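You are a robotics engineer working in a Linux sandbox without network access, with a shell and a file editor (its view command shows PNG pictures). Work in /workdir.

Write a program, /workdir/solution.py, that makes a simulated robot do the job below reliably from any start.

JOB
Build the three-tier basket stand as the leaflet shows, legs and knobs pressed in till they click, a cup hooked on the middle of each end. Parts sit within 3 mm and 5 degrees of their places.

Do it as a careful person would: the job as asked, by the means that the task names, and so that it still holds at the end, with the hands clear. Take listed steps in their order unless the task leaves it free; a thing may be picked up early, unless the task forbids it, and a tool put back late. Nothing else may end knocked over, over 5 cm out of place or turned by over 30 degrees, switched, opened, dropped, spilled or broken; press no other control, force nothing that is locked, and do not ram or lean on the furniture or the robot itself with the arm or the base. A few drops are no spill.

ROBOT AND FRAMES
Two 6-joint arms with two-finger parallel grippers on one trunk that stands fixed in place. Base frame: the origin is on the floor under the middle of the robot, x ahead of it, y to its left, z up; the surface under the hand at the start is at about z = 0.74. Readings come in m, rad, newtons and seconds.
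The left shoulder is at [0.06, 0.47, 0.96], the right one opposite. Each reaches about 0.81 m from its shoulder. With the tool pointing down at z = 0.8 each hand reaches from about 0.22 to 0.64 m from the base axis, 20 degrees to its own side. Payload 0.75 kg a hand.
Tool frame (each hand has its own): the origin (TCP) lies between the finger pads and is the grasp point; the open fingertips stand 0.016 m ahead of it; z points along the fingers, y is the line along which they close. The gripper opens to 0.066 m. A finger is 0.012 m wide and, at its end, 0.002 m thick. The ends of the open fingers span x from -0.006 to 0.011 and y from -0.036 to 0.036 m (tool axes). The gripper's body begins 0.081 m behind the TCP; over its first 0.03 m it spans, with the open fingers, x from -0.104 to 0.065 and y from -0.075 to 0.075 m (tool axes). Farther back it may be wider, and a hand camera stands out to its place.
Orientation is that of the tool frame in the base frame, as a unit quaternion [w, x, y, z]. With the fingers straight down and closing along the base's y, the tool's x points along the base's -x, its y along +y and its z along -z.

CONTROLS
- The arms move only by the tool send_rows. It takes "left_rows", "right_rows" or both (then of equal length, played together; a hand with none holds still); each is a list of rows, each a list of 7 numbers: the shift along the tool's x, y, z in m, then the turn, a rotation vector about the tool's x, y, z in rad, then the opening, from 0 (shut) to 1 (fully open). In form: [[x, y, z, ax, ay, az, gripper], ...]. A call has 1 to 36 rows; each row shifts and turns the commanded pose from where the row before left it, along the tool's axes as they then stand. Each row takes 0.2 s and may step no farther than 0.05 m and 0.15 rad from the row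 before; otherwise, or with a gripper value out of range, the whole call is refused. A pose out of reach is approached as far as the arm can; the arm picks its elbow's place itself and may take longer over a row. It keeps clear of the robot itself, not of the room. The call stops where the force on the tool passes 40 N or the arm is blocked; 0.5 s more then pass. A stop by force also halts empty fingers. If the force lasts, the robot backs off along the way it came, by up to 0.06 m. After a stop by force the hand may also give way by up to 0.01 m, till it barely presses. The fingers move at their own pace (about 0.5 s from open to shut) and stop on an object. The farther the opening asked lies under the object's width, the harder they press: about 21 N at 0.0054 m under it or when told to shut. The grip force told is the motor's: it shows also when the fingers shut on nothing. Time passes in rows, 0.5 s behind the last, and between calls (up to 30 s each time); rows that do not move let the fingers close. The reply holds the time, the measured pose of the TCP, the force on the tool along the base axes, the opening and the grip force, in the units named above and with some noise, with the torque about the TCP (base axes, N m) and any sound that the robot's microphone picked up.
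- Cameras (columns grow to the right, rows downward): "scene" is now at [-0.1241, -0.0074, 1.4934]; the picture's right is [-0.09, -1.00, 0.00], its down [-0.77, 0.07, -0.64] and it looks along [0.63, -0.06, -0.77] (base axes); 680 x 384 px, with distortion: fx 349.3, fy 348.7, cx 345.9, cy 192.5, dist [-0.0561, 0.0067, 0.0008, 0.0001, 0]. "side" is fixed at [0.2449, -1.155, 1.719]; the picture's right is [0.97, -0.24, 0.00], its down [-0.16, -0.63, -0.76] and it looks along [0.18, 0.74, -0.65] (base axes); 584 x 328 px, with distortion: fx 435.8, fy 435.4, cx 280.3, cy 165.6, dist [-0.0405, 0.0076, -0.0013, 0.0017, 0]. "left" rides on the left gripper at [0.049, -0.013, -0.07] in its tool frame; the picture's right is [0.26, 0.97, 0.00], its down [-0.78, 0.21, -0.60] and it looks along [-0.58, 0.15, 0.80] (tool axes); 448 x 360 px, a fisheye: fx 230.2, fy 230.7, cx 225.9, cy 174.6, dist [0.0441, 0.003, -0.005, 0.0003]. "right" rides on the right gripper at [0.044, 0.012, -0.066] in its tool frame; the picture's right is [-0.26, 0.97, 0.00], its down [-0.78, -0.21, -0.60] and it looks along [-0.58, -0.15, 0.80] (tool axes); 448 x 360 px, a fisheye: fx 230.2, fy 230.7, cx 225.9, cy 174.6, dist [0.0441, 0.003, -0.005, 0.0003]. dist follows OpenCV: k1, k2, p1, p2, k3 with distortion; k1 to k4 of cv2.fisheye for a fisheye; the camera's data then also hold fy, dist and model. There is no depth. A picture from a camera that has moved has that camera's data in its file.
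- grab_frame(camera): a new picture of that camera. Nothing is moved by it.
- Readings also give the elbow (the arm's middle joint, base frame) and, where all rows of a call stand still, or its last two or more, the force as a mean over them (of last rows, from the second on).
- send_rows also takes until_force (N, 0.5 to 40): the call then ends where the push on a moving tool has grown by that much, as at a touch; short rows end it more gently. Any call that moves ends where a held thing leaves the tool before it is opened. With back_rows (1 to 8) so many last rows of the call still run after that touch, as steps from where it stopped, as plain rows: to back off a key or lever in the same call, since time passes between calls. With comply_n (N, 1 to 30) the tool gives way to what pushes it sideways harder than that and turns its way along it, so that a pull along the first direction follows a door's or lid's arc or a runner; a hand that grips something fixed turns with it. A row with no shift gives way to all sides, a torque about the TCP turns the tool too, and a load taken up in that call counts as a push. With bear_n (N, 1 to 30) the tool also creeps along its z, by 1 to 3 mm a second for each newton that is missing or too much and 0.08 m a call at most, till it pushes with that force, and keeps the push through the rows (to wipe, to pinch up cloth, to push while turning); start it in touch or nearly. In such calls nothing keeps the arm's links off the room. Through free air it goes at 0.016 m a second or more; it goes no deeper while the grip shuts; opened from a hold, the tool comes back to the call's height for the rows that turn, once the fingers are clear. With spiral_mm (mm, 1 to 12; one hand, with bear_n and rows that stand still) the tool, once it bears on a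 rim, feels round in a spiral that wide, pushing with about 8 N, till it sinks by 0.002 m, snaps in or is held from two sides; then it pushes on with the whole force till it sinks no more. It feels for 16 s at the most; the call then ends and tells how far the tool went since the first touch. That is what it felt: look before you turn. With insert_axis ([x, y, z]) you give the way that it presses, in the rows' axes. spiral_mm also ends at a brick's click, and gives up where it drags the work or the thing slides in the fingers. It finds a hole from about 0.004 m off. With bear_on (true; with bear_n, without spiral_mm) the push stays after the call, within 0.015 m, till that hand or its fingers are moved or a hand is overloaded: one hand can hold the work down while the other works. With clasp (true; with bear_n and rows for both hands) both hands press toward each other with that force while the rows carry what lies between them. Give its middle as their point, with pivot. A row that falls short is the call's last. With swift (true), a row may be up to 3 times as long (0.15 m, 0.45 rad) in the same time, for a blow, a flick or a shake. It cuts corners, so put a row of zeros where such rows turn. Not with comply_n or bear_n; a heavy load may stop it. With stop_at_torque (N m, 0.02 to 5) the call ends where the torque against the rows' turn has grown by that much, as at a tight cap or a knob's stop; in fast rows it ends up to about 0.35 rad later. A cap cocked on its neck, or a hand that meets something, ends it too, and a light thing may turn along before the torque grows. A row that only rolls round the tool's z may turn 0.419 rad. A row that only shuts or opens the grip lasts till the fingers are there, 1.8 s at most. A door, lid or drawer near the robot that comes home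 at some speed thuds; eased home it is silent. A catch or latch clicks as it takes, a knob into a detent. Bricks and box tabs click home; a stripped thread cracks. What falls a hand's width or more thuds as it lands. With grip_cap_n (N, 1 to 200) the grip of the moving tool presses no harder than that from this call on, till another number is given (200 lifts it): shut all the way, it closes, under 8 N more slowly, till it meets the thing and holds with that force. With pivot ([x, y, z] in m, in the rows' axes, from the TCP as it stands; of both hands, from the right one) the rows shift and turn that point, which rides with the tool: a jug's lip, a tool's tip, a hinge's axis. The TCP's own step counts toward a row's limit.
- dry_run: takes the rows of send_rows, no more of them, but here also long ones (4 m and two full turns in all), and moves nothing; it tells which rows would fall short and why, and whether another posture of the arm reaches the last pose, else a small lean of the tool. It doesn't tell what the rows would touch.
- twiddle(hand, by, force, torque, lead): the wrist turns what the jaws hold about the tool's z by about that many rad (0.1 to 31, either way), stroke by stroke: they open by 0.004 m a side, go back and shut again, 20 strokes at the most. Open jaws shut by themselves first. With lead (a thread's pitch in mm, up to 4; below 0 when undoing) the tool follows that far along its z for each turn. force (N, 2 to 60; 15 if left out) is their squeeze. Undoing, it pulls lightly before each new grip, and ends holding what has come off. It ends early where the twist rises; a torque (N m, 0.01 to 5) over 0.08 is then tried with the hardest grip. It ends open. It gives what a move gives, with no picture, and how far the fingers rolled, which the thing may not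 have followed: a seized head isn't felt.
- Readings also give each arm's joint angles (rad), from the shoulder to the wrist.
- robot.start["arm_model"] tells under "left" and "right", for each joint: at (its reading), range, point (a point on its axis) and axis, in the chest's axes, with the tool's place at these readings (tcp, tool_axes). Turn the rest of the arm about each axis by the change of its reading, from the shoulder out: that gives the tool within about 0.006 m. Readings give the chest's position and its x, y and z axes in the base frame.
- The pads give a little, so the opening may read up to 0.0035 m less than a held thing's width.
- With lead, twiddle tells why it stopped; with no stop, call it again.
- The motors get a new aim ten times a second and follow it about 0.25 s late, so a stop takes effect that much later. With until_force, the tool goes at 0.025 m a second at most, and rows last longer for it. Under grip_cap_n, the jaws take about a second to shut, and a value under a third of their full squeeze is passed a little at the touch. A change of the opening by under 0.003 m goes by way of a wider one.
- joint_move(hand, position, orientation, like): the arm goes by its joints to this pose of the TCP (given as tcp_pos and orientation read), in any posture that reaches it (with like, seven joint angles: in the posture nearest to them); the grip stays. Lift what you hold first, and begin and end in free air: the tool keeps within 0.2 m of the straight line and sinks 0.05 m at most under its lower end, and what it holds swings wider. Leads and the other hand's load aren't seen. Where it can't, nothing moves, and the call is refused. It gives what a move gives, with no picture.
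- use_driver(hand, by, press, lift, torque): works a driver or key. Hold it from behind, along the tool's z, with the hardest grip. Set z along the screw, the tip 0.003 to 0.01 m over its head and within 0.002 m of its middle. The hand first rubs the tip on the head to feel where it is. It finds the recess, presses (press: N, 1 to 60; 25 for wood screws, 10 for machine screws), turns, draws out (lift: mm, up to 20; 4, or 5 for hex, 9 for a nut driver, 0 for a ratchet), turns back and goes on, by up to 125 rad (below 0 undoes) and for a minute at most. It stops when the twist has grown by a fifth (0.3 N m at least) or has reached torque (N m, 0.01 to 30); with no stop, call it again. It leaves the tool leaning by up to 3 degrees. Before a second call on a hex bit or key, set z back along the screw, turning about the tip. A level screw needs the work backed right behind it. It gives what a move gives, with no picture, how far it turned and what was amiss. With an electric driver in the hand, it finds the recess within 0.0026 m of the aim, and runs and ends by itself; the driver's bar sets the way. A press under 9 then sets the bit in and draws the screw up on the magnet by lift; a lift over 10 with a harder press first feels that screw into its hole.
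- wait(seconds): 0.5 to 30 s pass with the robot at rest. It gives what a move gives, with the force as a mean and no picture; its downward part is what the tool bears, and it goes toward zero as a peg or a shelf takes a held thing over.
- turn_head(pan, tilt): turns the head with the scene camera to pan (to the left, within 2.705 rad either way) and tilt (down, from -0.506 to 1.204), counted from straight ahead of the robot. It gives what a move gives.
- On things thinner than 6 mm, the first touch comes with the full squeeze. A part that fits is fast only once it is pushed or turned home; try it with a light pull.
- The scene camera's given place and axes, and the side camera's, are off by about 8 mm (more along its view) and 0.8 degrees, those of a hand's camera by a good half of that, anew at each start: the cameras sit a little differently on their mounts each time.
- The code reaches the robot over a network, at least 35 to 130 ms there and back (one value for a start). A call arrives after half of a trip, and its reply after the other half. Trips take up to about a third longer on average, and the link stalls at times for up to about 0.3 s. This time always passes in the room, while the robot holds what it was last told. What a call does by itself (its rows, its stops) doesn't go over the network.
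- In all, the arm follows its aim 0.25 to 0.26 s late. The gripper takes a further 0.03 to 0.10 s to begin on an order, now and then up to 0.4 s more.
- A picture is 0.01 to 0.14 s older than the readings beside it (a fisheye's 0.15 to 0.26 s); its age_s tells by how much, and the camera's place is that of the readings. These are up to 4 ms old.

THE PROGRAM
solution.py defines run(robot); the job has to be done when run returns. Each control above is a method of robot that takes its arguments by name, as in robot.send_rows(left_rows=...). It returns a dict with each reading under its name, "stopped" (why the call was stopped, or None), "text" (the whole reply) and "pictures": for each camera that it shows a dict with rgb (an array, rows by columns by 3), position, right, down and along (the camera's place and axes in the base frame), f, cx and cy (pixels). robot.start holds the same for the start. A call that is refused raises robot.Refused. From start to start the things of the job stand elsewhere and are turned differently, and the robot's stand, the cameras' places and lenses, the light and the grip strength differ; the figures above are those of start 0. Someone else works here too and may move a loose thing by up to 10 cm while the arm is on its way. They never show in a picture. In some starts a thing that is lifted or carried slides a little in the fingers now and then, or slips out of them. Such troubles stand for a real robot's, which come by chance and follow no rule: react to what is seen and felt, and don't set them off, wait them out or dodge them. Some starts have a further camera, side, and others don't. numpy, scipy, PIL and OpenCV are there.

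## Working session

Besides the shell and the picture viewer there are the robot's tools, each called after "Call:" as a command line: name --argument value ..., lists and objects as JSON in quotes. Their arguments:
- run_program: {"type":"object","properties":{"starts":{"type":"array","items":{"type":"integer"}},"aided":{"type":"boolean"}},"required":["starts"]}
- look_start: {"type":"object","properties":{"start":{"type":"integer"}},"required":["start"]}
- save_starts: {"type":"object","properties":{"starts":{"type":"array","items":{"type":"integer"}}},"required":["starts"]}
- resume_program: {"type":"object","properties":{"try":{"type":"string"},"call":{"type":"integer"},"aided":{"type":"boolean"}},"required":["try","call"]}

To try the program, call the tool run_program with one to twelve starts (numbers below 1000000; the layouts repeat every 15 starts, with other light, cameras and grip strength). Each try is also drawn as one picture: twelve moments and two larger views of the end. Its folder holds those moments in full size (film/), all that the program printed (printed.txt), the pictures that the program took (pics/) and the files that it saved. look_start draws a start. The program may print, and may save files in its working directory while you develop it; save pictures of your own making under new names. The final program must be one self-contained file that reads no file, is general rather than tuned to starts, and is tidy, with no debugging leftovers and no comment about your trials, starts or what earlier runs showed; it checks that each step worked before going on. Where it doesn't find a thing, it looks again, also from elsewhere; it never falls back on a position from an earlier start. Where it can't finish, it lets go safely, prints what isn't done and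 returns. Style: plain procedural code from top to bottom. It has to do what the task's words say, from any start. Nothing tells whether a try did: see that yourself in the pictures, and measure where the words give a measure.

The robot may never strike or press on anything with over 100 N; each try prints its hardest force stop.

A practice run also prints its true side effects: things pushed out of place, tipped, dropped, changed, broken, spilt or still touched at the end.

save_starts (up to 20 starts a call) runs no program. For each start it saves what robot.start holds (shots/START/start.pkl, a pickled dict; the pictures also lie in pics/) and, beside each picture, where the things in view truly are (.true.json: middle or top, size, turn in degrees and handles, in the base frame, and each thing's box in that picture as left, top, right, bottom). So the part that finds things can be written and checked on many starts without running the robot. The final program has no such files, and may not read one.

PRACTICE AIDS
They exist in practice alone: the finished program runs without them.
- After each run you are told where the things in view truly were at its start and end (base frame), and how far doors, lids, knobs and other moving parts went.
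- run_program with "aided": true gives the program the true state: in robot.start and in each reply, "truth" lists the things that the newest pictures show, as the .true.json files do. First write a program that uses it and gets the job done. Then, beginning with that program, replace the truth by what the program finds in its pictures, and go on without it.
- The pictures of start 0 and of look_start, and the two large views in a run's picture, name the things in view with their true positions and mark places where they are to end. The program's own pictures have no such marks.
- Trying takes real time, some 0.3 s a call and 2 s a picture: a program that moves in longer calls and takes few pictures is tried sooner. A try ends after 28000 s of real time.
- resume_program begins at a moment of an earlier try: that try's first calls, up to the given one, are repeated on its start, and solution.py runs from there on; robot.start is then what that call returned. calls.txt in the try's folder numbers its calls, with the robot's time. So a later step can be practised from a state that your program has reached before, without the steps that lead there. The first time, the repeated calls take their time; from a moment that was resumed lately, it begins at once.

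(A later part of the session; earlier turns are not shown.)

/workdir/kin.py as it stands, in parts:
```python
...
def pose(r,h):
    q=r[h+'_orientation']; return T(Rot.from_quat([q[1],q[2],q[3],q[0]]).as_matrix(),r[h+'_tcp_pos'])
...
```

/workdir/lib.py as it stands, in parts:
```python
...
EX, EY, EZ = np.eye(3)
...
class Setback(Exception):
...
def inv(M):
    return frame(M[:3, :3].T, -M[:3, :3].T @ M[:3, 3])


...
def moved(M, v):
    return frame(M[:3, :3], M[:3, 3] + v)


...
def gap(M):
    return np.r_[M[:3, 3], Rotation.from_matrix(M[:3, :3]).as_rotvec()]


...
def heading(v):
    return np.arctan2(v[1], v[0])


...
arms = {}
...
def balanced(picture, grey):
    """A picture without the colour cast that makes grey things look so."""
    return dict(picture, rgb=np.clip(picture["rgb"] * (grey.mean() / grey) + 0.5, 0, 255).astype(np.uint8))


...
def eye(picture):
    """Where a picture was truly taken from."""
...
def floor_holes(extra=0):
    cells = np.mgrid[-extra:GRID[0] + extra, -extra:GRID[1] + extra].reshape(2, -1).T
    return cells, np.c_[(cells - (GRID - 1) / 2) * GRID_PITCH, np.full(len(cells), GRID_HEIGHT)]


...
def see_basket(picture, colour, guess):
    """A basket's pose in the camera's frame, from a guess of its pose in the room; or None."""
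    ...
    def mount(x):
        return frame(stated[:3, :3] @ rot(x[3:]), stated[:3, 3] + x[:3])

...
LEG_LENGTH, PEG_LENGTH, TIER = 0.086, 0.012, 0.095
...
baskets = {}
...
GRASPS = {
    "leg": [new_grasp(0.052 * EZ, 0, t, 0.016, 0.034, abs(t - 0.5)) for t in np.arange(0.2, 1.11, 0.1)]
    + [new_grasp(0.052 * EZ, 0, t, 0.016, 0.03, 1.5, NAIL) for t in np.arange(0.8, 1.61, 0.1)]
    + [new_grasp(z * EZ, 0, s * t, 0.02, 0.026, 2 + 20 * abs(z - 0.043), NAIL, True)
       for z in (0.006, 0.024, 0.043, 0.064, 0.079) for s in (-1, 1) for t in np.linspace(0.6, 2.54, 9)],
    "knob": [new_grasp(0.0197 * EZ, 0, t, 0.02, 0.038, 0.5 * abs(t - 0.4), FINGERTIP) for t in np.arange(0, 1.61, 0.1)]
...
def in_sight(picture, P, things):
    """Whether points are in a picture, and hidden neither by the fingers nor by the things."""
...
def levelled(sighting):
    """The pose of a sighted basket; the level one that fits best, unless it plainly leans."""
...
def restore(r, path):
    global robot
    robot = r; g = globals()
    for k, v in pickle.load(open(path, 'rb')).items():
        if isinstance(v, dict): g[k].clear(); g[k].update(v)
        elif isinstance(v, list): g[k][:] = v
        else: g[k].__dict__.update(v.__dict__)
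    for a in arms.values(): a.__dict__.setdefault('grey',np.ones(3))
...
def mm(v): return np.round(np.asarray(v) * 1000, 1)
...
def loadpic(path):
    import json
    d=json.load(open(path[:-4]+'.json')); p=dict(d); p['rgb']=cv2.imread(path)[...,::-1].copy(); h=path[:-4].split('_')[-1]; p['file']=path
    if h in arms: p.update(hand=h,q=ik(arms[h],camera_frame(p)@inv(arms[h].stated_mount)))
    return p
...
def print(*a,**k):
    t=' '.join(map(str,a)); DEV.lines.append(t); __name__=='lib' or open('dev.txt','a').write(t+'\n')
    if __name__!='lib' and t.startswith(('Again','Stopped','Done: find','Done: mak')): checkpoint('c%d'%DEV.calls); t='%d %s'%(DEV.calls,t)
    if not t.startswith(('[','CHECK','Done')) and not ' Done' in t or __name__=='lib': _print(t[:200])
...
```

Call:
run_program --starts '[64,65,67,68]' --aided true

```text
start 64: the program ran to its end; ended at 947 s after 584 calls; force stops 0; side effects: none; picture: runs/052_start64/film.png
truly, at the start (base frame, m): yellow tier basket middle [0.36, 0.095, 0.766], turned -90.0 degrees; green tier basket middle [0.308, -0.488, 0.766], turned -90.0 degrees; hook-on cup middle [0.542, -0.593, 0.762], turned 23.0 degrees; hook-on cup middle [0.517, 0.209, 0.771], turned -67.0 degrees; push-in leg middle [0.515, -0.015, 0.793], turned -90.0 degrees; push-in leg middle [0.515, 0.032, 0.793], turned -90.0 degrees; push-in leg middle [0.515, 0.079, 0.793], turned -90.0 degrees; push-in leg middle [0.515, 0.126, 0.793], turned -90.0 degrees; push-in leg middle [0.515, -0.305, 0.793], turned -90.0 degrees; push-in leg middle [0.515, -0.352, 0.793], turned -90.0 degrees; push-in leg middle [0.515, -0.399, 0.793], turned -90.0 degrees; push-in leg middle [0.515, -0.446, 0.793], turned -90.0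 degrees; corner knob middle [0.46, 0.067, 0.764], turned -117.0 degrees; corner knob middle [0.263, -0.114, 0.764], turned 16.0 degrees; corner knob middle [0.467, -0.384, 0.764], turned 4.0 degrees; corner knob middle [0.336, -0.125, 0.764], turned -16.0 degrees
truly, at the end (base frame, m): yellow tier basket middle [0.451, -0.16, 0.862], turned -91.0 degrees; green tier basket middle [0.451, -0.16, 0.957], turned 89.0 degrees; hook-on cup middle [0.448, -0.275, 0.955], turned -91.0 degrees; hook-on cup middle [0.452, -0.045, 0.955], turned 89.0 degrees; push-in leg middle [0.392, -0.069, 0.815], turned -109.0 degrees; push-in leg middle [0.513, -0.071, 0.815], turned -120.0 degrees; push-in leg middle [0.513, -0.071, 0.91], turned -150.0 degrees; push-in leg middle [0.392, -0.069, 0.91], turned -140.0 degrees; push-in leg middle [0.389, -0.25, 0.815], turned -141.0 degrees; push-in leg middle [0.51, -0.252, 0.815], turned -110.0 degrees; push-in leg middle [0.389, -0.25, 0.91], turned -50.0 degrees; push-in leg middle [0.51, -0.252, 0.91], turned -151.0 degrees; corner knob middle [0.513, -0.071, 0.978], turned 163.0 degrees; corner knob middle [0.392, -0.069, 0.978], turned -24.0 degrees; corner knob middle [0.51, -0.251, 0.978], turned 43.0 degrees; corner knob middle [0.389, -0.25, 0.978], turned 95.0 degrees
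end call 584 t 946.6 cpu 76 MB 300

start 65: the program ran to its end; ended at 1128 s after 653 calls; force stops 0; side effects: none; picture: runs/052_start65/film.png
truly, at the start (base frame, m): yellow tier basket middle [0.396, 0.298, 0.766], turned 118.0 degrees; green tier basket middle [0.41, -0.265, 0.766], turned -90.0 degrees; hook-on cup middle [0.52, -0.4, 0.77], turned -167.0 degrees; hook-on cup middle [0.638, 0.363, 0.767], turned -77.0 degrees; push-in leg middle [0.565, 0.135, 0.793], turned -90.0 degrees; push-in leg middle [0.565, 0.182, 0.793], turned -90.0 degrees; push-in leg middle [0.565, 0.229, 0.793], turned -90.0 degrees; push-in leg middle [0.565, 0.276, 0.793], turned -90.0 degrees; push-in leg middle [0.565, -0.155, 0.793], turned -90.0 degrees; push-in leg middle [0.565, -0.202, 0.793], turned -90.0 degrees; push-in leg middle [0.565, -0.249, 0.793], turned -90.0 degrees; push-in leg middle [0.565, -0.296, 0.793], turned -90.0 degrees; corner knob middle [0.298, -0.229, 0.755], turned 8.0 degrees; corner knob middle [0.29, 0.13, 0.755], turned 24.0 degrees; corner knob middle [0.522, 0.131, 0.764], turned -115.0 degrees; corner knob middle [0.51, -0.142, 0.764], turned 161.0 degrees
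truly, at the end (base frame, m): yellow tier basket middle [0.497, -0.012, 0.862], turned -90.0 degrees; green tier basket middle [0.497, -0.012, 0.957], turned 90.0 degrees; hook-on cup middle [0.495, -0.127, 0.955], turned -90.0 degrees; hook-on cup middle [0.498, 0.103, 0.955], turned 90.0 degrees; push-in leg middle [0.437, 0.078, 0.815], turned -89.0 degrees; push-in leg middle [0.558, 0.077, 0.815], turned -60.0 degrees; push-in leg middle [0.558, 0.078, 0.91], turned -169.0 degrees; push-in leg middle [0.437, 0.079, 0.91], turned -120.0 degrees; push-in leg middle [0.556, -0.104, 0.815], turned -20.0 degrees; push-in leg middle [0.435, -0.103, 0.815], turned -120.0 degrees; push-in leg middle [0.435, -0.102, 0.91], turned -70.0 degrees; push-in leg middle [0.556, -0.103, 0.91], turned -110.0 degrees; corner knob middle [0.435, -0.102, 0.978], turned -152.0 degrees; corner knob middle [0.437, 0.079, 0.978], turned 63.0 degrees; corner knob middle [0.558, 0.078, 0.978], turned 89.0 degrees; corner knob middle [0.556, -0.103, 0.978], turned 81.0 degrees
391 Again, since the knob isn't where it was.
end call 653 t 1128.0 cpu 84 MB 301

start 67: the program ran to its end; ended at 1064 s after 639 calls; force stops 0; side effects: none; picture: runs/052_start67/film.png
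truly, at the start (base frame, m): yellow tier basket middle [0.403, 0.351, 0.766], turned -103.0 degrees; green tier basket middle [0.41, -0.265, 0.766], turned -90.0 degrees; hook-on cup middle [0.476, -0.464, 0.762], turned -29.0 degrees; hook-on cup middle [0.545, 0.353, 0.771], turned -71.0 degrees; push-in leg middle [0.565, 0.135, 0.793], turned -90.0 degrees; push-in leg middle [0.565, 0.182, 0.793], turned -90.0 degrees; push-in leg middle [0.565, 0.229, 0.793], turned -90.0 degrees; push-in leg middle [0.565, 0.276, 0.793], turned -90.0 degrees; push-in leg middle [0.565, -0.155, 0.793], turned -90.0 degrees; push-in leg middle [0.565, -0.202, 0.793], turned -90.0 degrees; push-in leg middle [0.565, -0.249, 0.793], turned -90.0 degrees; push-in leg middle [0.565, -0.296, 0.793], turned -90.0 degrees; corner knob middle [0.365, 0.194, 0.764], turned 115.0 degrees; corner knob middle [0.315, 0.072, 0.764], turned -18.0 degrees; corner knob middle [0.399, 0.063, 0.764], turned -30.0 degrees; corner knob middle [0.397, 0.105, 0.764], turned -169.0 degrees
truly, at the end (base frame, m): yellow tier basket middle [0.499, -0.007, 0.862], turned 90.0 degrees; green tier basket middle [0.499, -0.006, 0.957], turned 90.0 degrees; hook-on cup middle [0.499, -0.121, 0.955], turned -90.0 degrees; hook-on cup middle [0.5, 0.109, 0.955], turned 90.0 degrees; push-in leg middle [0.559, 0.083, 0.815], turned -160.0 degrees; push-in leg middle [0.438, 0.083, 0.815], turned -70.0 degrees; push-in leg middle [0.438, 0.084, 0.91], turned -110.0 degrees; push-in leg middle [0.559, 0.084, 0.91], turned -71.0 degrees; push-in leg middle [0.438, -0.098, 0.815], turned -90.0 degrees; push-in leg middle [0.559, -0.098, 0.815], turned -110.0 degrees; push-in leg middle [0.438, -0.097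, 0.91], turned -70.0 degrees; push-in leg middle [0.559, -0.097, 0.91], turned -110.0 degrees; corner knob middle [0.439, 0.084, 0.978], turned 133.0 degrees; corner knob middle [0.438, -0.097, 0.978], turned -125.0 degrees; corner knob middle [0.559, -0.097, 0.978], turned -20.0 degrees; corner knob middle [0.56, 0.084, 0.978], turned -169.0 degrees
467 Again, since the knob isn't where it was.
end call 639 t 1063.6 cpu 97 MB 301

start 68: the program ran to its end; ended at 984 s after 588 calls; force stops 0; side effects: none; picture: runs/052_start68/film.png
truly, at the start (base frame, m): yellow tier basket middle [0.366, 0.145, 0.766], turned -172.0 degrees; green tier basket middle [0.332, -0.436, 0.766], turned 95.0 degrees; hook-on cup middle [0.543, -0.534, 0.771], turned -113.0 degrees; hook-on cup middle [0.376, 0.295, 0.762], turned 26.0 degrees; push-in leg middle [0.515, -0.015, 0.793], turned -90.0 degrees; push-in leg middle [0.515, 0.032, 0.793], turned -90.0 degrees; push-in leg middle [0.515, 0.079, 0.793], turned -90.0 degrees; push-in leg middle [0.515, 0.126, 0.793], turned -90.0 degrees; push-in leg middle [0.515, -0.305, 0.793], turned -90.0 degrees; push-in leg middle [0.515, -0.352, 0.793], turned -90.0 degrees; push-in leg middle [0.515, -0.399, 0.793], turned -90.0 degrees; push-in leg middle [0.515, -0.446, 0.793], turned -90.0 degrees; corner knob middle [0.472, 0.005, 0.764], turned -109.0 degrees; corner knob middle [0.33, -0.254, 0.764], turned 85.0 degrees; corner knob middle [0.278, -0.162, 0.764], turned 61.0 degrees; corner knob middle [0.353, -0.11, 0.764], turned 56.0 degrees
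truly, at the end (base frame, m): yellow tier basket middle [0.449, -0.162, 0.862], turned 90.0 degrees; green tier basket middle [0.449, -0.161, 0.957], turned -90.0 degrees; hook-on cup middle [0.447, -0.276, 0.955], turned -90.0 degrees; hook-on cup middle [0.448, -0.047, 0.955], turned 90.0 degrees; push-in leg middle [0.51, -0.072, 0.815], turned -109.0 degrees; push-in leg middle [0.389, -0.071, 0.815], turned -70.0 degrees; push-in leg middle [0.51, -0.072, 0.91], turned -159.0 degrees; push-in leg middle [0.389, -0.071, 0.91], turned -89.0 degrees; push-in leg middle [0.509, -0.253, 0.815], turned -9.0 degrees; push-in leg middle [0.388, -0.252, 0.815], turned -140.0 degrees; push-in leg middle [0.388, -0.252, 0.91], turned -60.0 degrees; push-in leg middle [0.509, -0.253, 0.91], turned -149.0 degrees; corner knob middle [0.51, -0.071, 0.978], turned -71.0 degrees; corner knob middle [0.509, -0.252, 0.978], turned 105.0 degrees; corner knob middle [0.388, -0.252, 0.978], turned 91.0 degrees; corner knob middle [0.389, -0.071, 0.978], turned 137.0 degrees
end call 588 t 983.8 cpu 71 MB 301
```

```bash
cd /workdir; ls runs/051_start64/pics/*.png | sed 's/.*\///' | tr '\n' ' '; echo; grep -n 'CHECKPOINT' runs/052_start64/dev.txt | head -30; grep -n 'held\|plan green\|plan yellow' runs/052_start6[4578]/dev.txt | cut -c1-200; cat runs/051_start64/pics/417_left.json
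```

```text
000_left.png 000_right.png 000_scene.png 000_side.png 009_scene.png 012_scene.png 015_scene.png 017_left.png 020_left.png 022_left.png 025_left.png 027_left.png 030_left.png 032_left.png 035_left.png 037_left.png 040_left.png 042_left.png 045_left.png 047_left.png 050_left.png 054_right.png 056_right.png 059_right.png 061_right.png 064_right.png 066_right.png 069_right.png 071_right.png 074_right.png 076_right.png 079_right.png 081_right.png 083_right.png 089_right.png 102_right.png 104_right.png 106_right.png 126_left.png 138_left.png 141_left.png 143_left.png 160_right.png 170_right.png 172_right.png 174_right.png 192_left.png 202_left.png 205_left.png 207_left.png 222_right.png 225_right.png 227_right.png 240_left.png 243_left.png 245_left.png 260_right.png 264_left.png 277_left.png 279_left.png 281_left.png 306_right.png 316_right.png 318_right.png 320_right.png 336_left.png 345_left.png 347_left.png 350_left.png 364_right.png 375_right.png 377_right.png 379_right.png 392_right.png 395_right.png 397_right.png 411_left.png 413_left.png 430_left.png 435_left.png 437_left.png 439_left.png 460_left.png 462_left.png 478_left.png 494_right.png 496_right.png 499_right.png 501_right.png 513_left.png 515_left.png 535_left.png 541_left.png 543_left.png 558_left.png 564_left.png 566_left.png 568_left.png 588_left.png 590_left.png 593_left.png 617_right.png 622_left.png 631_left.png 633_left.png 635_left.png 652_right.png 665_right.png 668_right.png 670_right.png 672_right.png 674_right.png 676_right.png 678_right.png 680_right.png 682_right.png 685_right.png 698_right.png 710_right.png 723_right.png 738_right.png 740_right.png 742_right.png 758_right.png 761_right.png 763_right.png 
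5:CHECKPOINT c69 call 69 t 110.5 cpu 36
7:CHECKPOINT c69 call 69 t 110.5 cpu 37
31:CHECKPOINT leg1 call 100 t 182.3 cpu 39
56:CHECKPOINT leg2 call 130 t 227.3 cpu 41
80:CHECKPOINT leg3 call 158 t 267.1 cpu 43
103:CHECKPOINT leg4 call 187 t 307.9 cpu 45
128:CHECKPOINT basket2 call 227 t 375.7 cpu 49
152:CHECKPOINT leg5 call 254 t 413.9 cpu 51
176:CHECKPOINT leg6 call 283 t 454.9 cpu 53
200:CHECKPOINT leg7 call 311 t 497.0 cpu 55
223:CHECKPOINT leg8 call 338 t 536.0 cpu 57
246:CHECKPOINT basket3 call 376 t 607.6 cpu 61
269:CHECKPOINT knob1 call 403 t 652.5 cpu 63
293:CHECKPOINT knob2 call 432 t 693.7 cpu 65
316:CHECKPOINT knob3 call 458 t 733.0 cpu 67
339:CHECKPOINT knob4 call 487 t 795.6 cpu 69
387:CHECKPOINT cup1 call 547 t 886.9 cpu 74
419:CHECKPOINT cup2 call 583 t 942.1 cpu 76
runs/052_start64/dev.txt:106:[190] plan yellow basket at [362.6  98.9 750. ] right cost 0.49 tilt 0.4
runs/052_start64/dev.txt:115:[211] held None
runs/052_start64/dev.txt:126:[221] held None
runs/052_start64/dev.txt:127:[227] held [-1.   1.4 -0.3 -7.6  2.5  0.3] [104, 1, 9]
runs/052_start64/dev.txt:226:[341] plan green basket at [ 315.5 -485.2  750. ] right cost 0.20 tilt 0.0
runs/052_start64/dev.txt:235:[362] held None
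runs/052_start64/dev.txt:244:[370] held None
runs/052_start64/dev.txt:245:[376] held [ 0.2 -0.2  0.7 -1.8 -1.5 -3.3] [106, 2, 13]
runs/052_start65/dev.txt:110:[194] plan yellow basket at [389.4 308.7 749. ] left cost 0.69 tilt 0.2
runs/052_start65/dev.txt:119:[214] held [ 1.2  1.  -1.3 30.4 16.9  8.8] [69, 1, 10]
runs/052_start65/dev.txt:120:[214] held [ -0.7   0.3   1.8  -3.8 -28.9   0.3] [11, 0, 0]
runs/052_start65/dev.txt:129:[223] held [ 1.5  1.2  4.   4.8 -4.7 -3.3] [91, 1, 7]
runs/052_start65/dev.txt:130:[229] held [-0.9  1.2 -1.8 -0.9 -0.8 -9.2] [103, 1, 11]
runs/052_start65/dev.txt:234:[348] plan green basket at [ 414.3 -261.3  747.6] right cost 0.62 tilt 0.4
runs/052_start65/dev.txt:243:[366] held [ -4.2   2.5   0.8 -19.4  -5.4  -7.6] [81, 1, 17]
runs/052_start65/dev.txt:244:[366] held [ -4.8   1.1   1.6 -22.5  -8.   -4.6] [31, 0, 0]
runs/052_start65/dev.txt:259:[381] held [-1.4 -2.5  0.7 -2.7  0.4 14.8] [101, 2, 7]
runs/052_start65/dev.txt:260:[387] held [ 1.5 -4.9  1.   2.8  1.7 20. ] [111, 2, 15]
runs/052_start67/dev.txt:106:[188] plan yellow basket at [403.4 348.8 747.4] left cost 0.53 tilt 0.4
runs/052_start67/dev.txt:115:[206] held [  0.4   0.9  -1.6  -2.5 -20.3  -5.2] [64, 1, 4]
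runs/052_start67/dev.txt:116:[206] held [  0.1  -1.7  -1.8  -7.1  15.4 -10.1] [28, 0, 0]
runs/052_start67/dev.txt:127:[217] held [-1.5 -0.5 -0.   3.4  7.1  1.7] [88, 1, 0]
runs/052_start67/dev.txt:128:[223] held [-2.1 -1.6 -1.1  2.   3.1  5.3] [107, 2, 13]
runs/052_start67/dev.txt:230:[341] plan green basket at [ 407.2 -269.4  747.4] right cost 0.55 tilt 0.4
runs/052_start67/dev.txt:239:[359] held [ 0.1  0.4  0.2 -5.2 -8.1 -6.5] [95, 2, 13]
runs/052_start67/dev.txt:240:[359] held [-1.5  0.7  2.1 -8.7 -1.4 -5. ] [35, 0, 0]
runs/052_start67/dev.txt:253:[372] held [ 0.1 -0.5  3.6  5.7  5.8 -0.5] [111, 2, 10]
runs/052_start67/dev.txt:254:[378] held [ 0.8 -0.8 -0.2 -1.8  2.5  1.9] [112, 2, 18]
runs/052_start68/dev.txt:109:[190] plan yellow basket at [370.7 147.6 751.3] right cost 0.96 tilt 0.4
runs/052_start68/dev.txt:118:[209] held None
runs/052_start68/dev.txt:128:[218] held None
runs/052_start68/dev.txt:129:[224] held [ 0.7 -0.3 -0.5  7.7 -5.5 -2.2] [111, 1, 15]
runs/052_start68/dev.txt:226:[336] plan green basket at [ 341.3 -434.7  751.3] right cost 0.19 tilt 0.0
runs/052_start68/dev.txt:235:[357] held None
runs/052_start68/dev.txt:245:[366] held None
runs/052_start68/dev.txt:246:[372] held [ 0.5 -0.9  0.9  0.5 -1.5 -3. ] [111, 1, 17]cat: runs/051_start64/pics/417_left.json: No such file or directory
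```

```bash
cd /workdir && cat mont.py; P=runs/051_start64/pics; python3 mont.py tmp/m.png 5 0.75 $P/392_right.png $P/395_right.png $P/397_right.png $P/411_left.png $P/413_left.png $P/430_left.png $P/435_left.png $P/437_left.png $P/439_left.png $P/460_left.png $P/462_left.png $P/478_left.png $P/494_right.png $P/496_right.png $P/499_right.png $P/501_right.png $P/513_left.png $P/515_left.png $P/535_left.png $P/541_left.png
```

```text
import sys, cv2, numpy as np
# mont.py out cols scale files...
out,cols,sc=sys.argv[1],int(sys.argv[2]),float(sys.argv[3])
ims=[]
for f in sys.argv[4:]:
    crop=None
    if '@' in f: f,c=f.split('@'); crop=list(map(int,c.split(',')))
    im=cv2.imread(f)
    if crop: im=im[crop[1]:crop[3],crop[0]:crop[2]]
    im=cv2.resize(im,None,fx=sc,fy=sc,interpolation=cv2.INTER_CUBIC if sc>=1 else cv2.INTER_AREA)
    cv2.putText(im,f.split('/')[-1][:-4],(3,14),0,0.5,(0,255,255),1)
    ims.append(im)
H=max(i.shape[0] for i in ims);W=max(i.shape[1] for i in ims)
ims=[cv2.copyMakeBorder(i,0,H-i.shape[0],0,W-i.shape[1],0) for i in ims]
while len(ims)%cols: ims.append(ims[0]*0)
cv2.imwrite(out,np.vstack([np.hstack(ims[i:i+cols]) for i in range(0,len(ims),cols)]))
```

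View /workdir/tmp/m.png

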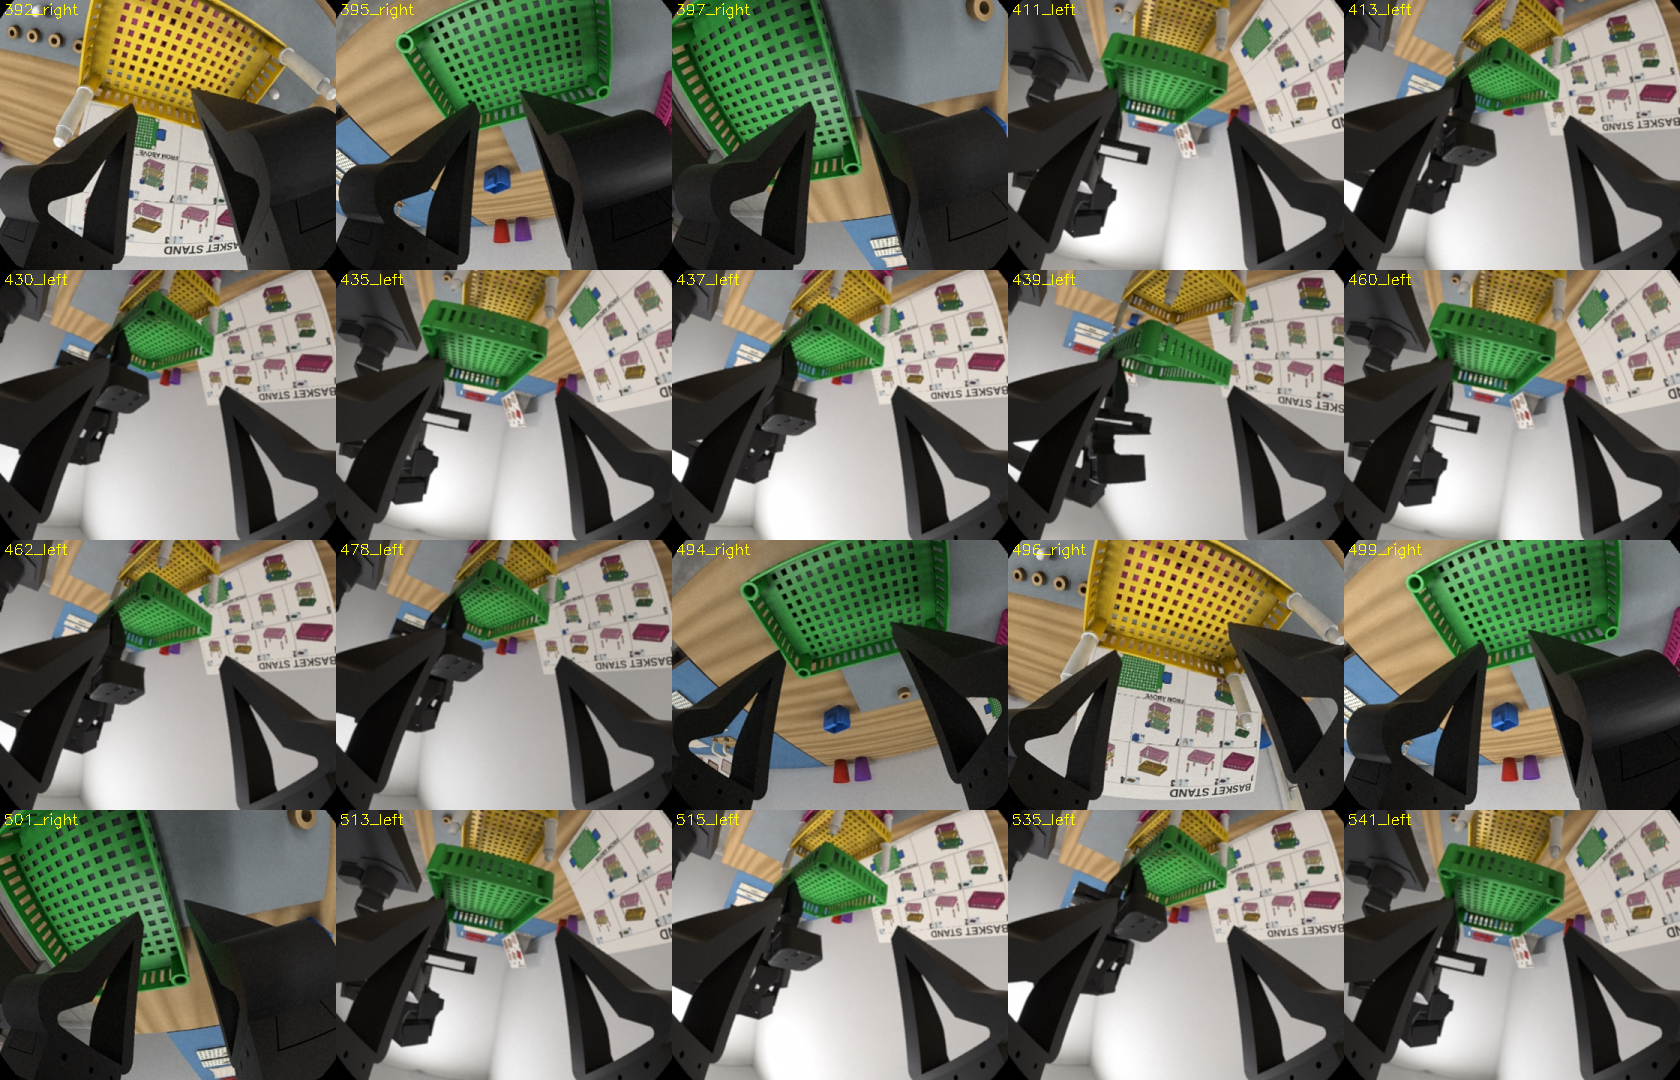

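```bash
cd /workdir && cat > t8.py <<'EOF'
from off import *
import re
restore(None,'runs/052_start64/ck_leg8.pkl')
for a in arms.values(): a.held=None
Y=baskets['yellow']; G=baskets['green']
def P(n):
    p=loadpic(glob.glob('runs/051_start64/pics/%03d_*.png'%n)[0]); p['opening']=.066; return balanced(p,arms[p['hand']].grey)
p=P(392); s=see_basket(p,'yellow',Y.pose); print(s.count); Y.pose=levelled(s); print(mm(Y.pose[:3,3]),np.degrees(heading(Y.pose[:3,0])))
for n,up in ((411,.04),(413,.04),(430,.01),(435,.04),(437,.04),(439,.04),(460,.04),(462,.04),(478,.01),(513,.04),(515,.04),(535,.01),(541,.04),(543,.04),(558,.01),(564,.04),(566,.04),(568,.04),(588,.04),(590,.04),(593,.04)):
    p=P(n); g=moved(Y.pose,(TIER+up)*EZ); s=see_basket(p,'green',g); b=see_basket(p,'yellow',Y.pose)
    f=lambda s,M:'None' if s is None else '%s %s sd %s'%(mm(gap(inv(M)@eye(p)@s.pose)),s.count,mm(np.sqrt(np.diag(s.cov))))
    print(n,f(s,moved(Y.pose,TIER*EZ)),' | ',f(b,Y.pose))
holes=floor_holes()[1]
for name,arm in arms.items():
  print(name,mm(arm.mount[:3,3]))
  out=[]
  for g in GRASPS['basket']:
    pic=dict(arm.lens,eye=g.pose@arm.mount,hand=name,opening=.002)
    out.append(in_sight(pic,holes+.0005*EZ,[SimpleNamespace(kind='basket',pose=np.eye(4))]).sum())
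  print(np.array(out[:80]).reshape(5,16)); print(np.array(out[80:]).reshape(3,16))
EOF
python3 t8.py
```

```text
[104, 0, 13]
[ 455.8 -154.1  844.6] 91.45763702031977
411 [ -0.5   1.1  40.2   1.9   1.1 -14.5] [17, 2, 12] sd [0.4 0.1 0.2 2.6 2.  2.2]  |  [  2.1   2.    1.8   1.1 -41.   -1.6] [48, 0, 0] sd [0.7 0.1 0.6 4.1 3.8 2.1]
413 [  0.8   2.3  38.8   4.3  -3.7 -17.6] [30, 1, 12] sd [0.7 0.5 0.5 3.2 2.6 2.1]  |  [ -2.5   0.2  -5.4  -3.8 -18.6  11.2] [45, 0, 2] sd [0.6 0.4 0.7 4.7 4.4 2.8]
430 [  0.4  -0.9  16.2 -34.9   6.2   6.6] [47, 0, 6] sd [0.6 0.4 0.5 3.7 3.4 2.6]  |  [ -0.8   1.3  -3.5  -7.9 -12.5  10.5] [33, 0, 1] sd [0.6 0.4 0.7 5.5 5.8 3.6]
435 [-0.7 12.7 42.  12.6  3.6 -1.1] [26, 2, 6] sd [0.4 0.1 0.2 2.5 2.1 2.1]  |  [  1.2   2.2   0.5   5.5 -38.2   0. ] [55, 0, 0] sd [0.6 0.1 0.6 3.7 3.7 2.2]
437 [-0.3 12.2 41.   8.2 -2.5 -1.4] [28, 1, 11] sd [0.7 0.5 0.5 3.1 2.8 2.3]  |  [  0.3   1.5  -3.   -4.6 -23.1  11.5] [43, 0, 2] sd [0.6 0.4 0.7 4.3 4.3 2.7]
439 None  |  [ -2.4  -1.7  -6.1  -4.2 -14.9  13.7] [38, 0, 2] sd [0.6 0.4 0.5 4.3 4.1 3.6]
460 [-2.1 12.8 41.7 11.9 11.8 -6.3] [25, 2, 11] sd [0.4 0.1 0.2 2.4 2.  2. ]  |  [  1.2   2.4   1.1   0.7 -36.4   1.1] [53, 0, 0] sd [0.6 0.1 0.6 3.9 3.6 2.1]
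462 [-1.3  1.6 40.6  2.8 12.   0.6] [31, 0, 7] sd [0.9 0.6 0.5 4.6 3.9 3.3]  |  [ -0.8   3.3  -2.2  -5.  -24.8  17.2] [47, 0, 1] sd [0.6 0.4 0.7 4.3 4.3 2.7]
478 [ -2.5  13.8  15.6 -23.   -0.6   3. ] [53, 1, 12] sd [0.5 0.3 0.4 2.7 2.4 1.8]  |  [ -1.7   0.6  -4.6  -9.2 -10.9  17.3] [28, 0, 1] sd [0.7 0.4 0.8 5.6 6.3 3.6]
513 [-0.2  4.2 39.6  7.6 -0.4 -5.6] [19, 1, 9] sd [0.4 0.1 0.2 2.6 2.1 2.3]  |  [  0.6   2.4  -0.7  -1.1 -35.3   4.2] [51, 0, 0] sd [0.7 0.1 0.6 4.  3.9 2.3]
515 [ 0.4 -8.5 38.2 -6.7  3.6  4.6] [34, 0, 6] sd [0.8 0.5 0.5 4.5 3.8 3.4]  |  [ -0.2   1.7  -3.9 -11.2 -20.7  15.2] [44, 0, 2] sd [0.7 0.4 0.8 5.1 4.9 3.1]
535 [  1.1   1.5   6.1 -23.4  35.8   6.7] [61, 0, 10] sd [0.5 0.3 0.4 2.8 2.6 1.7]  |  [-2.7 -0.8 -5.9  1.5 -5.4 22.4] [22, 0, 1] sd [0.8 0.5 0.9 7.6 8.4 4.9]
541 [ 1.  -2.2 44.9 -3.2 27.9  3.5] [25, 1, 9] sd [0.4 0.1 0.2 2.6 2.1 2.2]  |  [  2.6   3.5   1.2  -0.9 -38.5  11.2] [53, 0, 0] sd [0.7 0.1 0.7 4.  3.9 2.2]
543 [ 1.2 -0.6 43.2 -3.9 18.2  8.8] [34, 1, 13] sd [0.7 0.5 0.4 3.  2.7 2.2]  |  [ -0.5   2.4  -4.1  -6.7 -21.   22.6] [51, 0, 2] sd [0.6 0.4 0.6 4.2 4.  2.6]
558 [ 0.7  2.7 11.1 -7.3 -1.4  1.4] [51, 0, 7] sd [0.6 0.4 0.4 3.1 2.6 1.8]  |  [ -1.    2.7  -4.9  -0.6 -11.9   7.5] [35, 0, 1] sd [0.6 0.4 0.7 6.  5.5 3.4]
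564 [ -2.4  -1.7  43.  -15.1   7.8   2.5] [12, 1, 11] sd [0.7 0.2 0.4 4.1 2.7 2.6]  |  [  1.3   3.6   0.4  -4.9 -34.1  13.1] [57, 0, 0] sd [0.7 0.1 0.7 3.9 3.6 2. ]
566 [ 0.  -0.9 43.1 -5.9 -5.3  1.1] [19, 1, 11] sd [0.9 0.6 0.6 3.7 3.2 2.4]  |  [ -0.6   1.9  -3.6 -12.1 -18.7  20.2] [51, 0, 2] sd [0.6 0.4 0.7 4.3 4.  2.6]
568 None  |  [-2.8  2.8 -5.4 -2.5 -9.4  9.5] [42, 0, 3] sd [0.5 0.4 0.5 4.  3.9 3.4]
588 [ -2.9  -2.8  49.1 -18.9  -0.4   2.8] [11, 2, 10] sd [0.5 0.2 0.3 2.9 2.3 2.4]  |  [  0.7   3.    0.1   1.8 -27.5   2.8] [63, 0, 0] sd [0.6 0.1 0.6 3.6 3.2 1.7]
590 [-0.  -1.  49.  -7.9 -7.8 -2. ] [22, 1, 14] sd [0.9 0.6 0.5 3.8 2.9 2.2]  |  [ -0.4   2.3  -4.6  -4.  -15.2  14.3] [52, 0, 2] sd [0.6 0.4 0.7 4.3 4.2 2.8]
593 None  |  [ -0.7   0.1  -6.   -9.5 -12.8  18.9] [39, 0, 2] sd [0.5 0.4 0.5 4.1 4.2 3.7]
left [ 48.9 -10.8 -69.3]
[[45 54 62 56 51 48 48 48 62 71 86 84 73 66 61 53]
 [66 69 75 81 64 61 63 66 73 78 86 94 79 75 73 68]
 [77 76 79 78 70 72 76 81 70 72 76 81 77 76 79 78]
 [79 75 73 68 73 78 86 94 64 61 63 66 66 69 75 81]
 [73 66 61 53 62 71 86 84 51 48 48 48 45 54 62 56]]
[[86 82 75 74 68 73 74 68 54 53 54 52 78 80 84 76]
 [87 86 87 86 62 63 64 66 62 63 64 66 87 86 87 86]
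 [78 80 84 76 54 53 54 52 68 73 74 68 86 82 75 74]]
right [ 47.1  15.7 -75. ]
[[64 72 86 92 71 65 57 54 41 47 51 52 54 52 51 50]
 [76 80 89 97 74 70 65 66 60 62 62 68 65 65 68 69]
 [73 74 81 84 72 69 66 72 72 69 66 72 73 74 81 84]
 [65 65 68 69 60 62 62 68 74 70 65 66 76 80 89 97]
 [54 52 51 50 41 47 51 52 71 65 57 54 64 72 86 92]]
[[58 57 53 53 69 71 73 76 86 77 76 73 73 81 79 79]
 [65 66 71 71 77 81 83 82 77 81 83 82 65 66 71 71]
 [73 81 79 79 86 77 76 73 69 71 73 76 58 57 53 53]]
```

```bash
cd /workdir && for f in runs/0{32,34,40,50,52}_start*/dev.txt; do awk -v f=$f '/plan (yellow|green)/{s=$0; sub(/.*\] (left|right|NONE)/,"",s); name=$3; hand=($0~/left/)?"L":"R"; line=f" "name" "hand; n=0; st=0; on=1} on&&/ held /{t=$0; sub(/.*held /,"",t); gsub(/ +/," ",t); n++; if(n<=2) line=line" | "t} on&&/ stir /{st++} on&&/missed a leg|sit on its|done (yellow|green)/{print line" stirs "st" "(($0~/done/)?"ok":"MISS"); line=f" again"; n=0; st=0; if($0~/done/) on=0}' $f; done | sed 's/runs\///; s/\/dev.txt//' | awk '{print}' | cut -c1-150 > tmp/st.txt; wc -l tmp/st.txt; grep -c MISS tmp/st.txt; grep -c 'stirs 0' tmp/st.txt; grep -v 'stirs 0 ok' tmp/st.txt
```

```text
95 tmp/st.txt
2
65
032_start15 green R | None | None stirs 1 ok
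032_start16 yellow R | [ 0.1 -0.2 -1.8 9.9 -5.6 -3. ] [83, 1, 12] | [-0.7 -1.2 -2.2 -1.1 23.9 2.6] [23, 0, 0] stirs 1 ok
032_start16 green R | None | None stirs 1 ok
032_start19 yellow R | [ 3.1 -1.8 -2.3 -11.7 16.1 4.8] [52, 0, 5] | [ 0.9 1.1 1.8 9.9 -11.6 0.8] [62, 0, 0] stirs 1 ok
032_start20 yellow L | [-0.1 -0.5 -0.1 33.6 16.8 9.9] [73, 1, 11] | None stirs 1 ok
032_start24 green R | [ -2.3 -2.6 0.5 -8.4 -2.5 -10.8] [32, 1, 13] | [ -1.1 -1.2 -4.3 5.2 -13.1 0.2] [43, 0, 2] stirs 1 ok
032_start26 yellow R | [ -0.9 -1.7 -0.4 -10.6 5.2 -0.7] [85, 1, 17] | [-14.2 -4.6 -27.2 114.5 102.2 -36.5] [23, 0, 0] stirs 1 ok
034_start30 yellow L | [-0.1 1.8 -0.6 0.2 11. 5.5] [93, 1, 14] | [-0.9 -0.1 2. -2.4 -1. -3.6] [12, 0, 0] stirs 1 ok
034_start31 green R | [ 0.7 0.5 -0.2 -11.7 -2.9 -9.9] [40, 2, 9] | [-1. 14.1 -1. 2.4 15.2 2.4] [61, 0, 2] stirs 1 ok
034_start33 yellow L | [ 0.1 -0.2 -1.8 -4.7 -5.3 -1.9] [107, 2, 6] | None stirs 3 MISS
034_start33 again | [-0. 0.2 -0.2 0. -0.9 0.4] [113, 2, 5] | None stirs 1 ok
034_start34 yellow R | [ 2.4 -2.4 -1.5 -1.7 26.9 -1.6] [39, 0, 5] | [ 1.2 0.7 2.1 -1. -16.2 -1. ] [64, 0, 0] stirs 2 ok
034_start35 green R | [ -6.9 3.4 0.6 -18.4 -5.2 -6.4] [102, 1, 15] | [ -3.8 15. 0.7 -12.1 -29.7 -5.7] [26, 0, 0] stirs 1 ok
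034_start38 yellow R | None | None stirs 1 ok
040_start40 yellow L | [ -0.5 0.2 -0.2 -13.9 -2.2 2.8] [75, 1, 14] | [ -0.6 1.2 3.6 8.4 -25.7 4.1] [10, 0, 0] stirs 1 ok
040_start40 green R | [ 0. 1.9 -1.4 7.2 -1.2 -8.3] [36, 1, 11] | [ 0.2 -0.1 -3.6 1.4 16.7 9. ] [42, 0, 0] stirs 3 ok
040_start42 green R | [-1.1 -1.5 -0.4 -2.1 2.4 -2.8] [35, 2, 7] | [ 1.4 -0.5 -2.2 -4.3 -26.9 4.6] [53, 0, 0] stirs 3 ok
040_start44 yellow L | [-0.6 -0.6 -1. 5.8 7.6 -7.7] [63, 0, 8] | [ -1.8 1.2 4.6 12.3 -17.6 6.2] [11, 0, 0] stirs 2 ok
040_start45 green R | [ 1. -0.6 -2. -0.7 7.4 -2.9] [82, 1, 7] | [ 0.4 1. -1.6 13.3 -18.3 -1. ] [25, 0, 0] stirs 1 ok
040_start48 yellow L | [ 0.5 0.5 -0.9 -0.6 -7.2 1.3] [111, 2, 5] | None stirs 1 ok
040_start49 yellow R | [ 2.8 -0.9 -3.9 -4.2 11.1 6.9] [70, 1, 3] | [-1.7 -0.4 -3.9 -3.9 16.8 2.9] [41, 0, 0] stirs 1 ok
050_start53 yellow R | None | None stirs 3 MISS
050_start56 yellow R | [ 0.8 0.4 -2.3 -13.8 12.8 -4.5] [75, 1, 11] | [ -9.5 -2.5 -21.4 136.2 64.9 -26.7] [26, 0, 0] stirs 1 ok
050_start57 green R | None | None stirs 1 ok
050_start58 yellow L | [ -1.8 0.1 -3. 6.8 -24.1 -8.2] [69, 0, 6] | [-0.7 -0.2 0.5 -2.8 -6.3 -0.7] [35, 0, 0] stirs 1 ok
050_start59 yellow L | [ 0.1 0.5 -0.3 -10.3 0.9 1.9] [67, 0, 13] | [-0.5 -0.3 0.8 -9.3 -2.1 -6.1] [12, 0, 0] stirs 1 ok
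050_start60 yellow L | [-0.3 0.6 -0.7 -8.8 6.1 6.9] [80, 0, 13] | None stirs 2 ok
050_start62 yellow R | [ 0.6 1.9 -2.9 -8.2 11.7 -4.1] [69, 1, 3] | [ 0.5 -0.7 -0.8 9.4 2.2 -3.7] [46, 0, 2] stirs 1 ok
052_start65 green R | [ -4.2 2.5 0.8 -19.4 -5.4 -7.6] [81, 1, 17] | [ -4.8 1.1 1.6 -22.5 -8. -4.6] [31, 0, 0] stirs 3 ok
052_start67 green R | [ 0.1 0.4 0.2 -5.2 -8.1 -6.5] [95, 2, 13] | [-1.5 0.7 2.1 -8.7 -1.4 -5. ] [35, 0, 0] stirs 1 ok
```

```bash
cd /workdir; P=runs/051_start64/pics; python3 mont.py tmp/m.png 4 0.9 $P/652_right.png $P/665_right.png $P/668_right.png $P/676_right.png $P/680_right.png $P/685_right.png $P/698_right.png $P/710_right.png $P/723_right.png $P/738_right.png $P/740_right.png $P/763_right.png; for s in 65 68; do ls runs/051_start$s/pics/*.png | sed 's/.*\///; s/.png//' | tail -48 | tr '\n' ' '; echo; done
```

```text
376_right 379_right 382_right 395_left 408_left 414_right 419_left 429_left 431_left 433_left 450_right 459_right 462_right 464_right 478_left 491_left 494_left 496_left 498_left 500_left 502_left 504_left 507_left 510_left 519_left 521_left 523_left 539_right 549_right 551_right 553_right 571_left 574_left 583_left 585_left 597_left 606_left 608_left 626_left 628_left 640_left 642_left 646_right 649_right 660_right 662_right 680_right 682_right 
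430_left 432_left 434_left 450_right 459_right 461_right 464_right 479_right 488_right 491_right 493_right 508_right 521_right 524_right 526_right 528_right 530_right 532_right 535_right 557_right 559_right 561_right 563_right 565_right 568_right 570_right 573_right 582_right 584_right 586_right 605_right 610_left 619_left 621_left 647_left 650_left 652_left 654_left 666_left 668_left 670_left 673_right 676_right 686_right 688_right 704_right 706_right 708_right 
```

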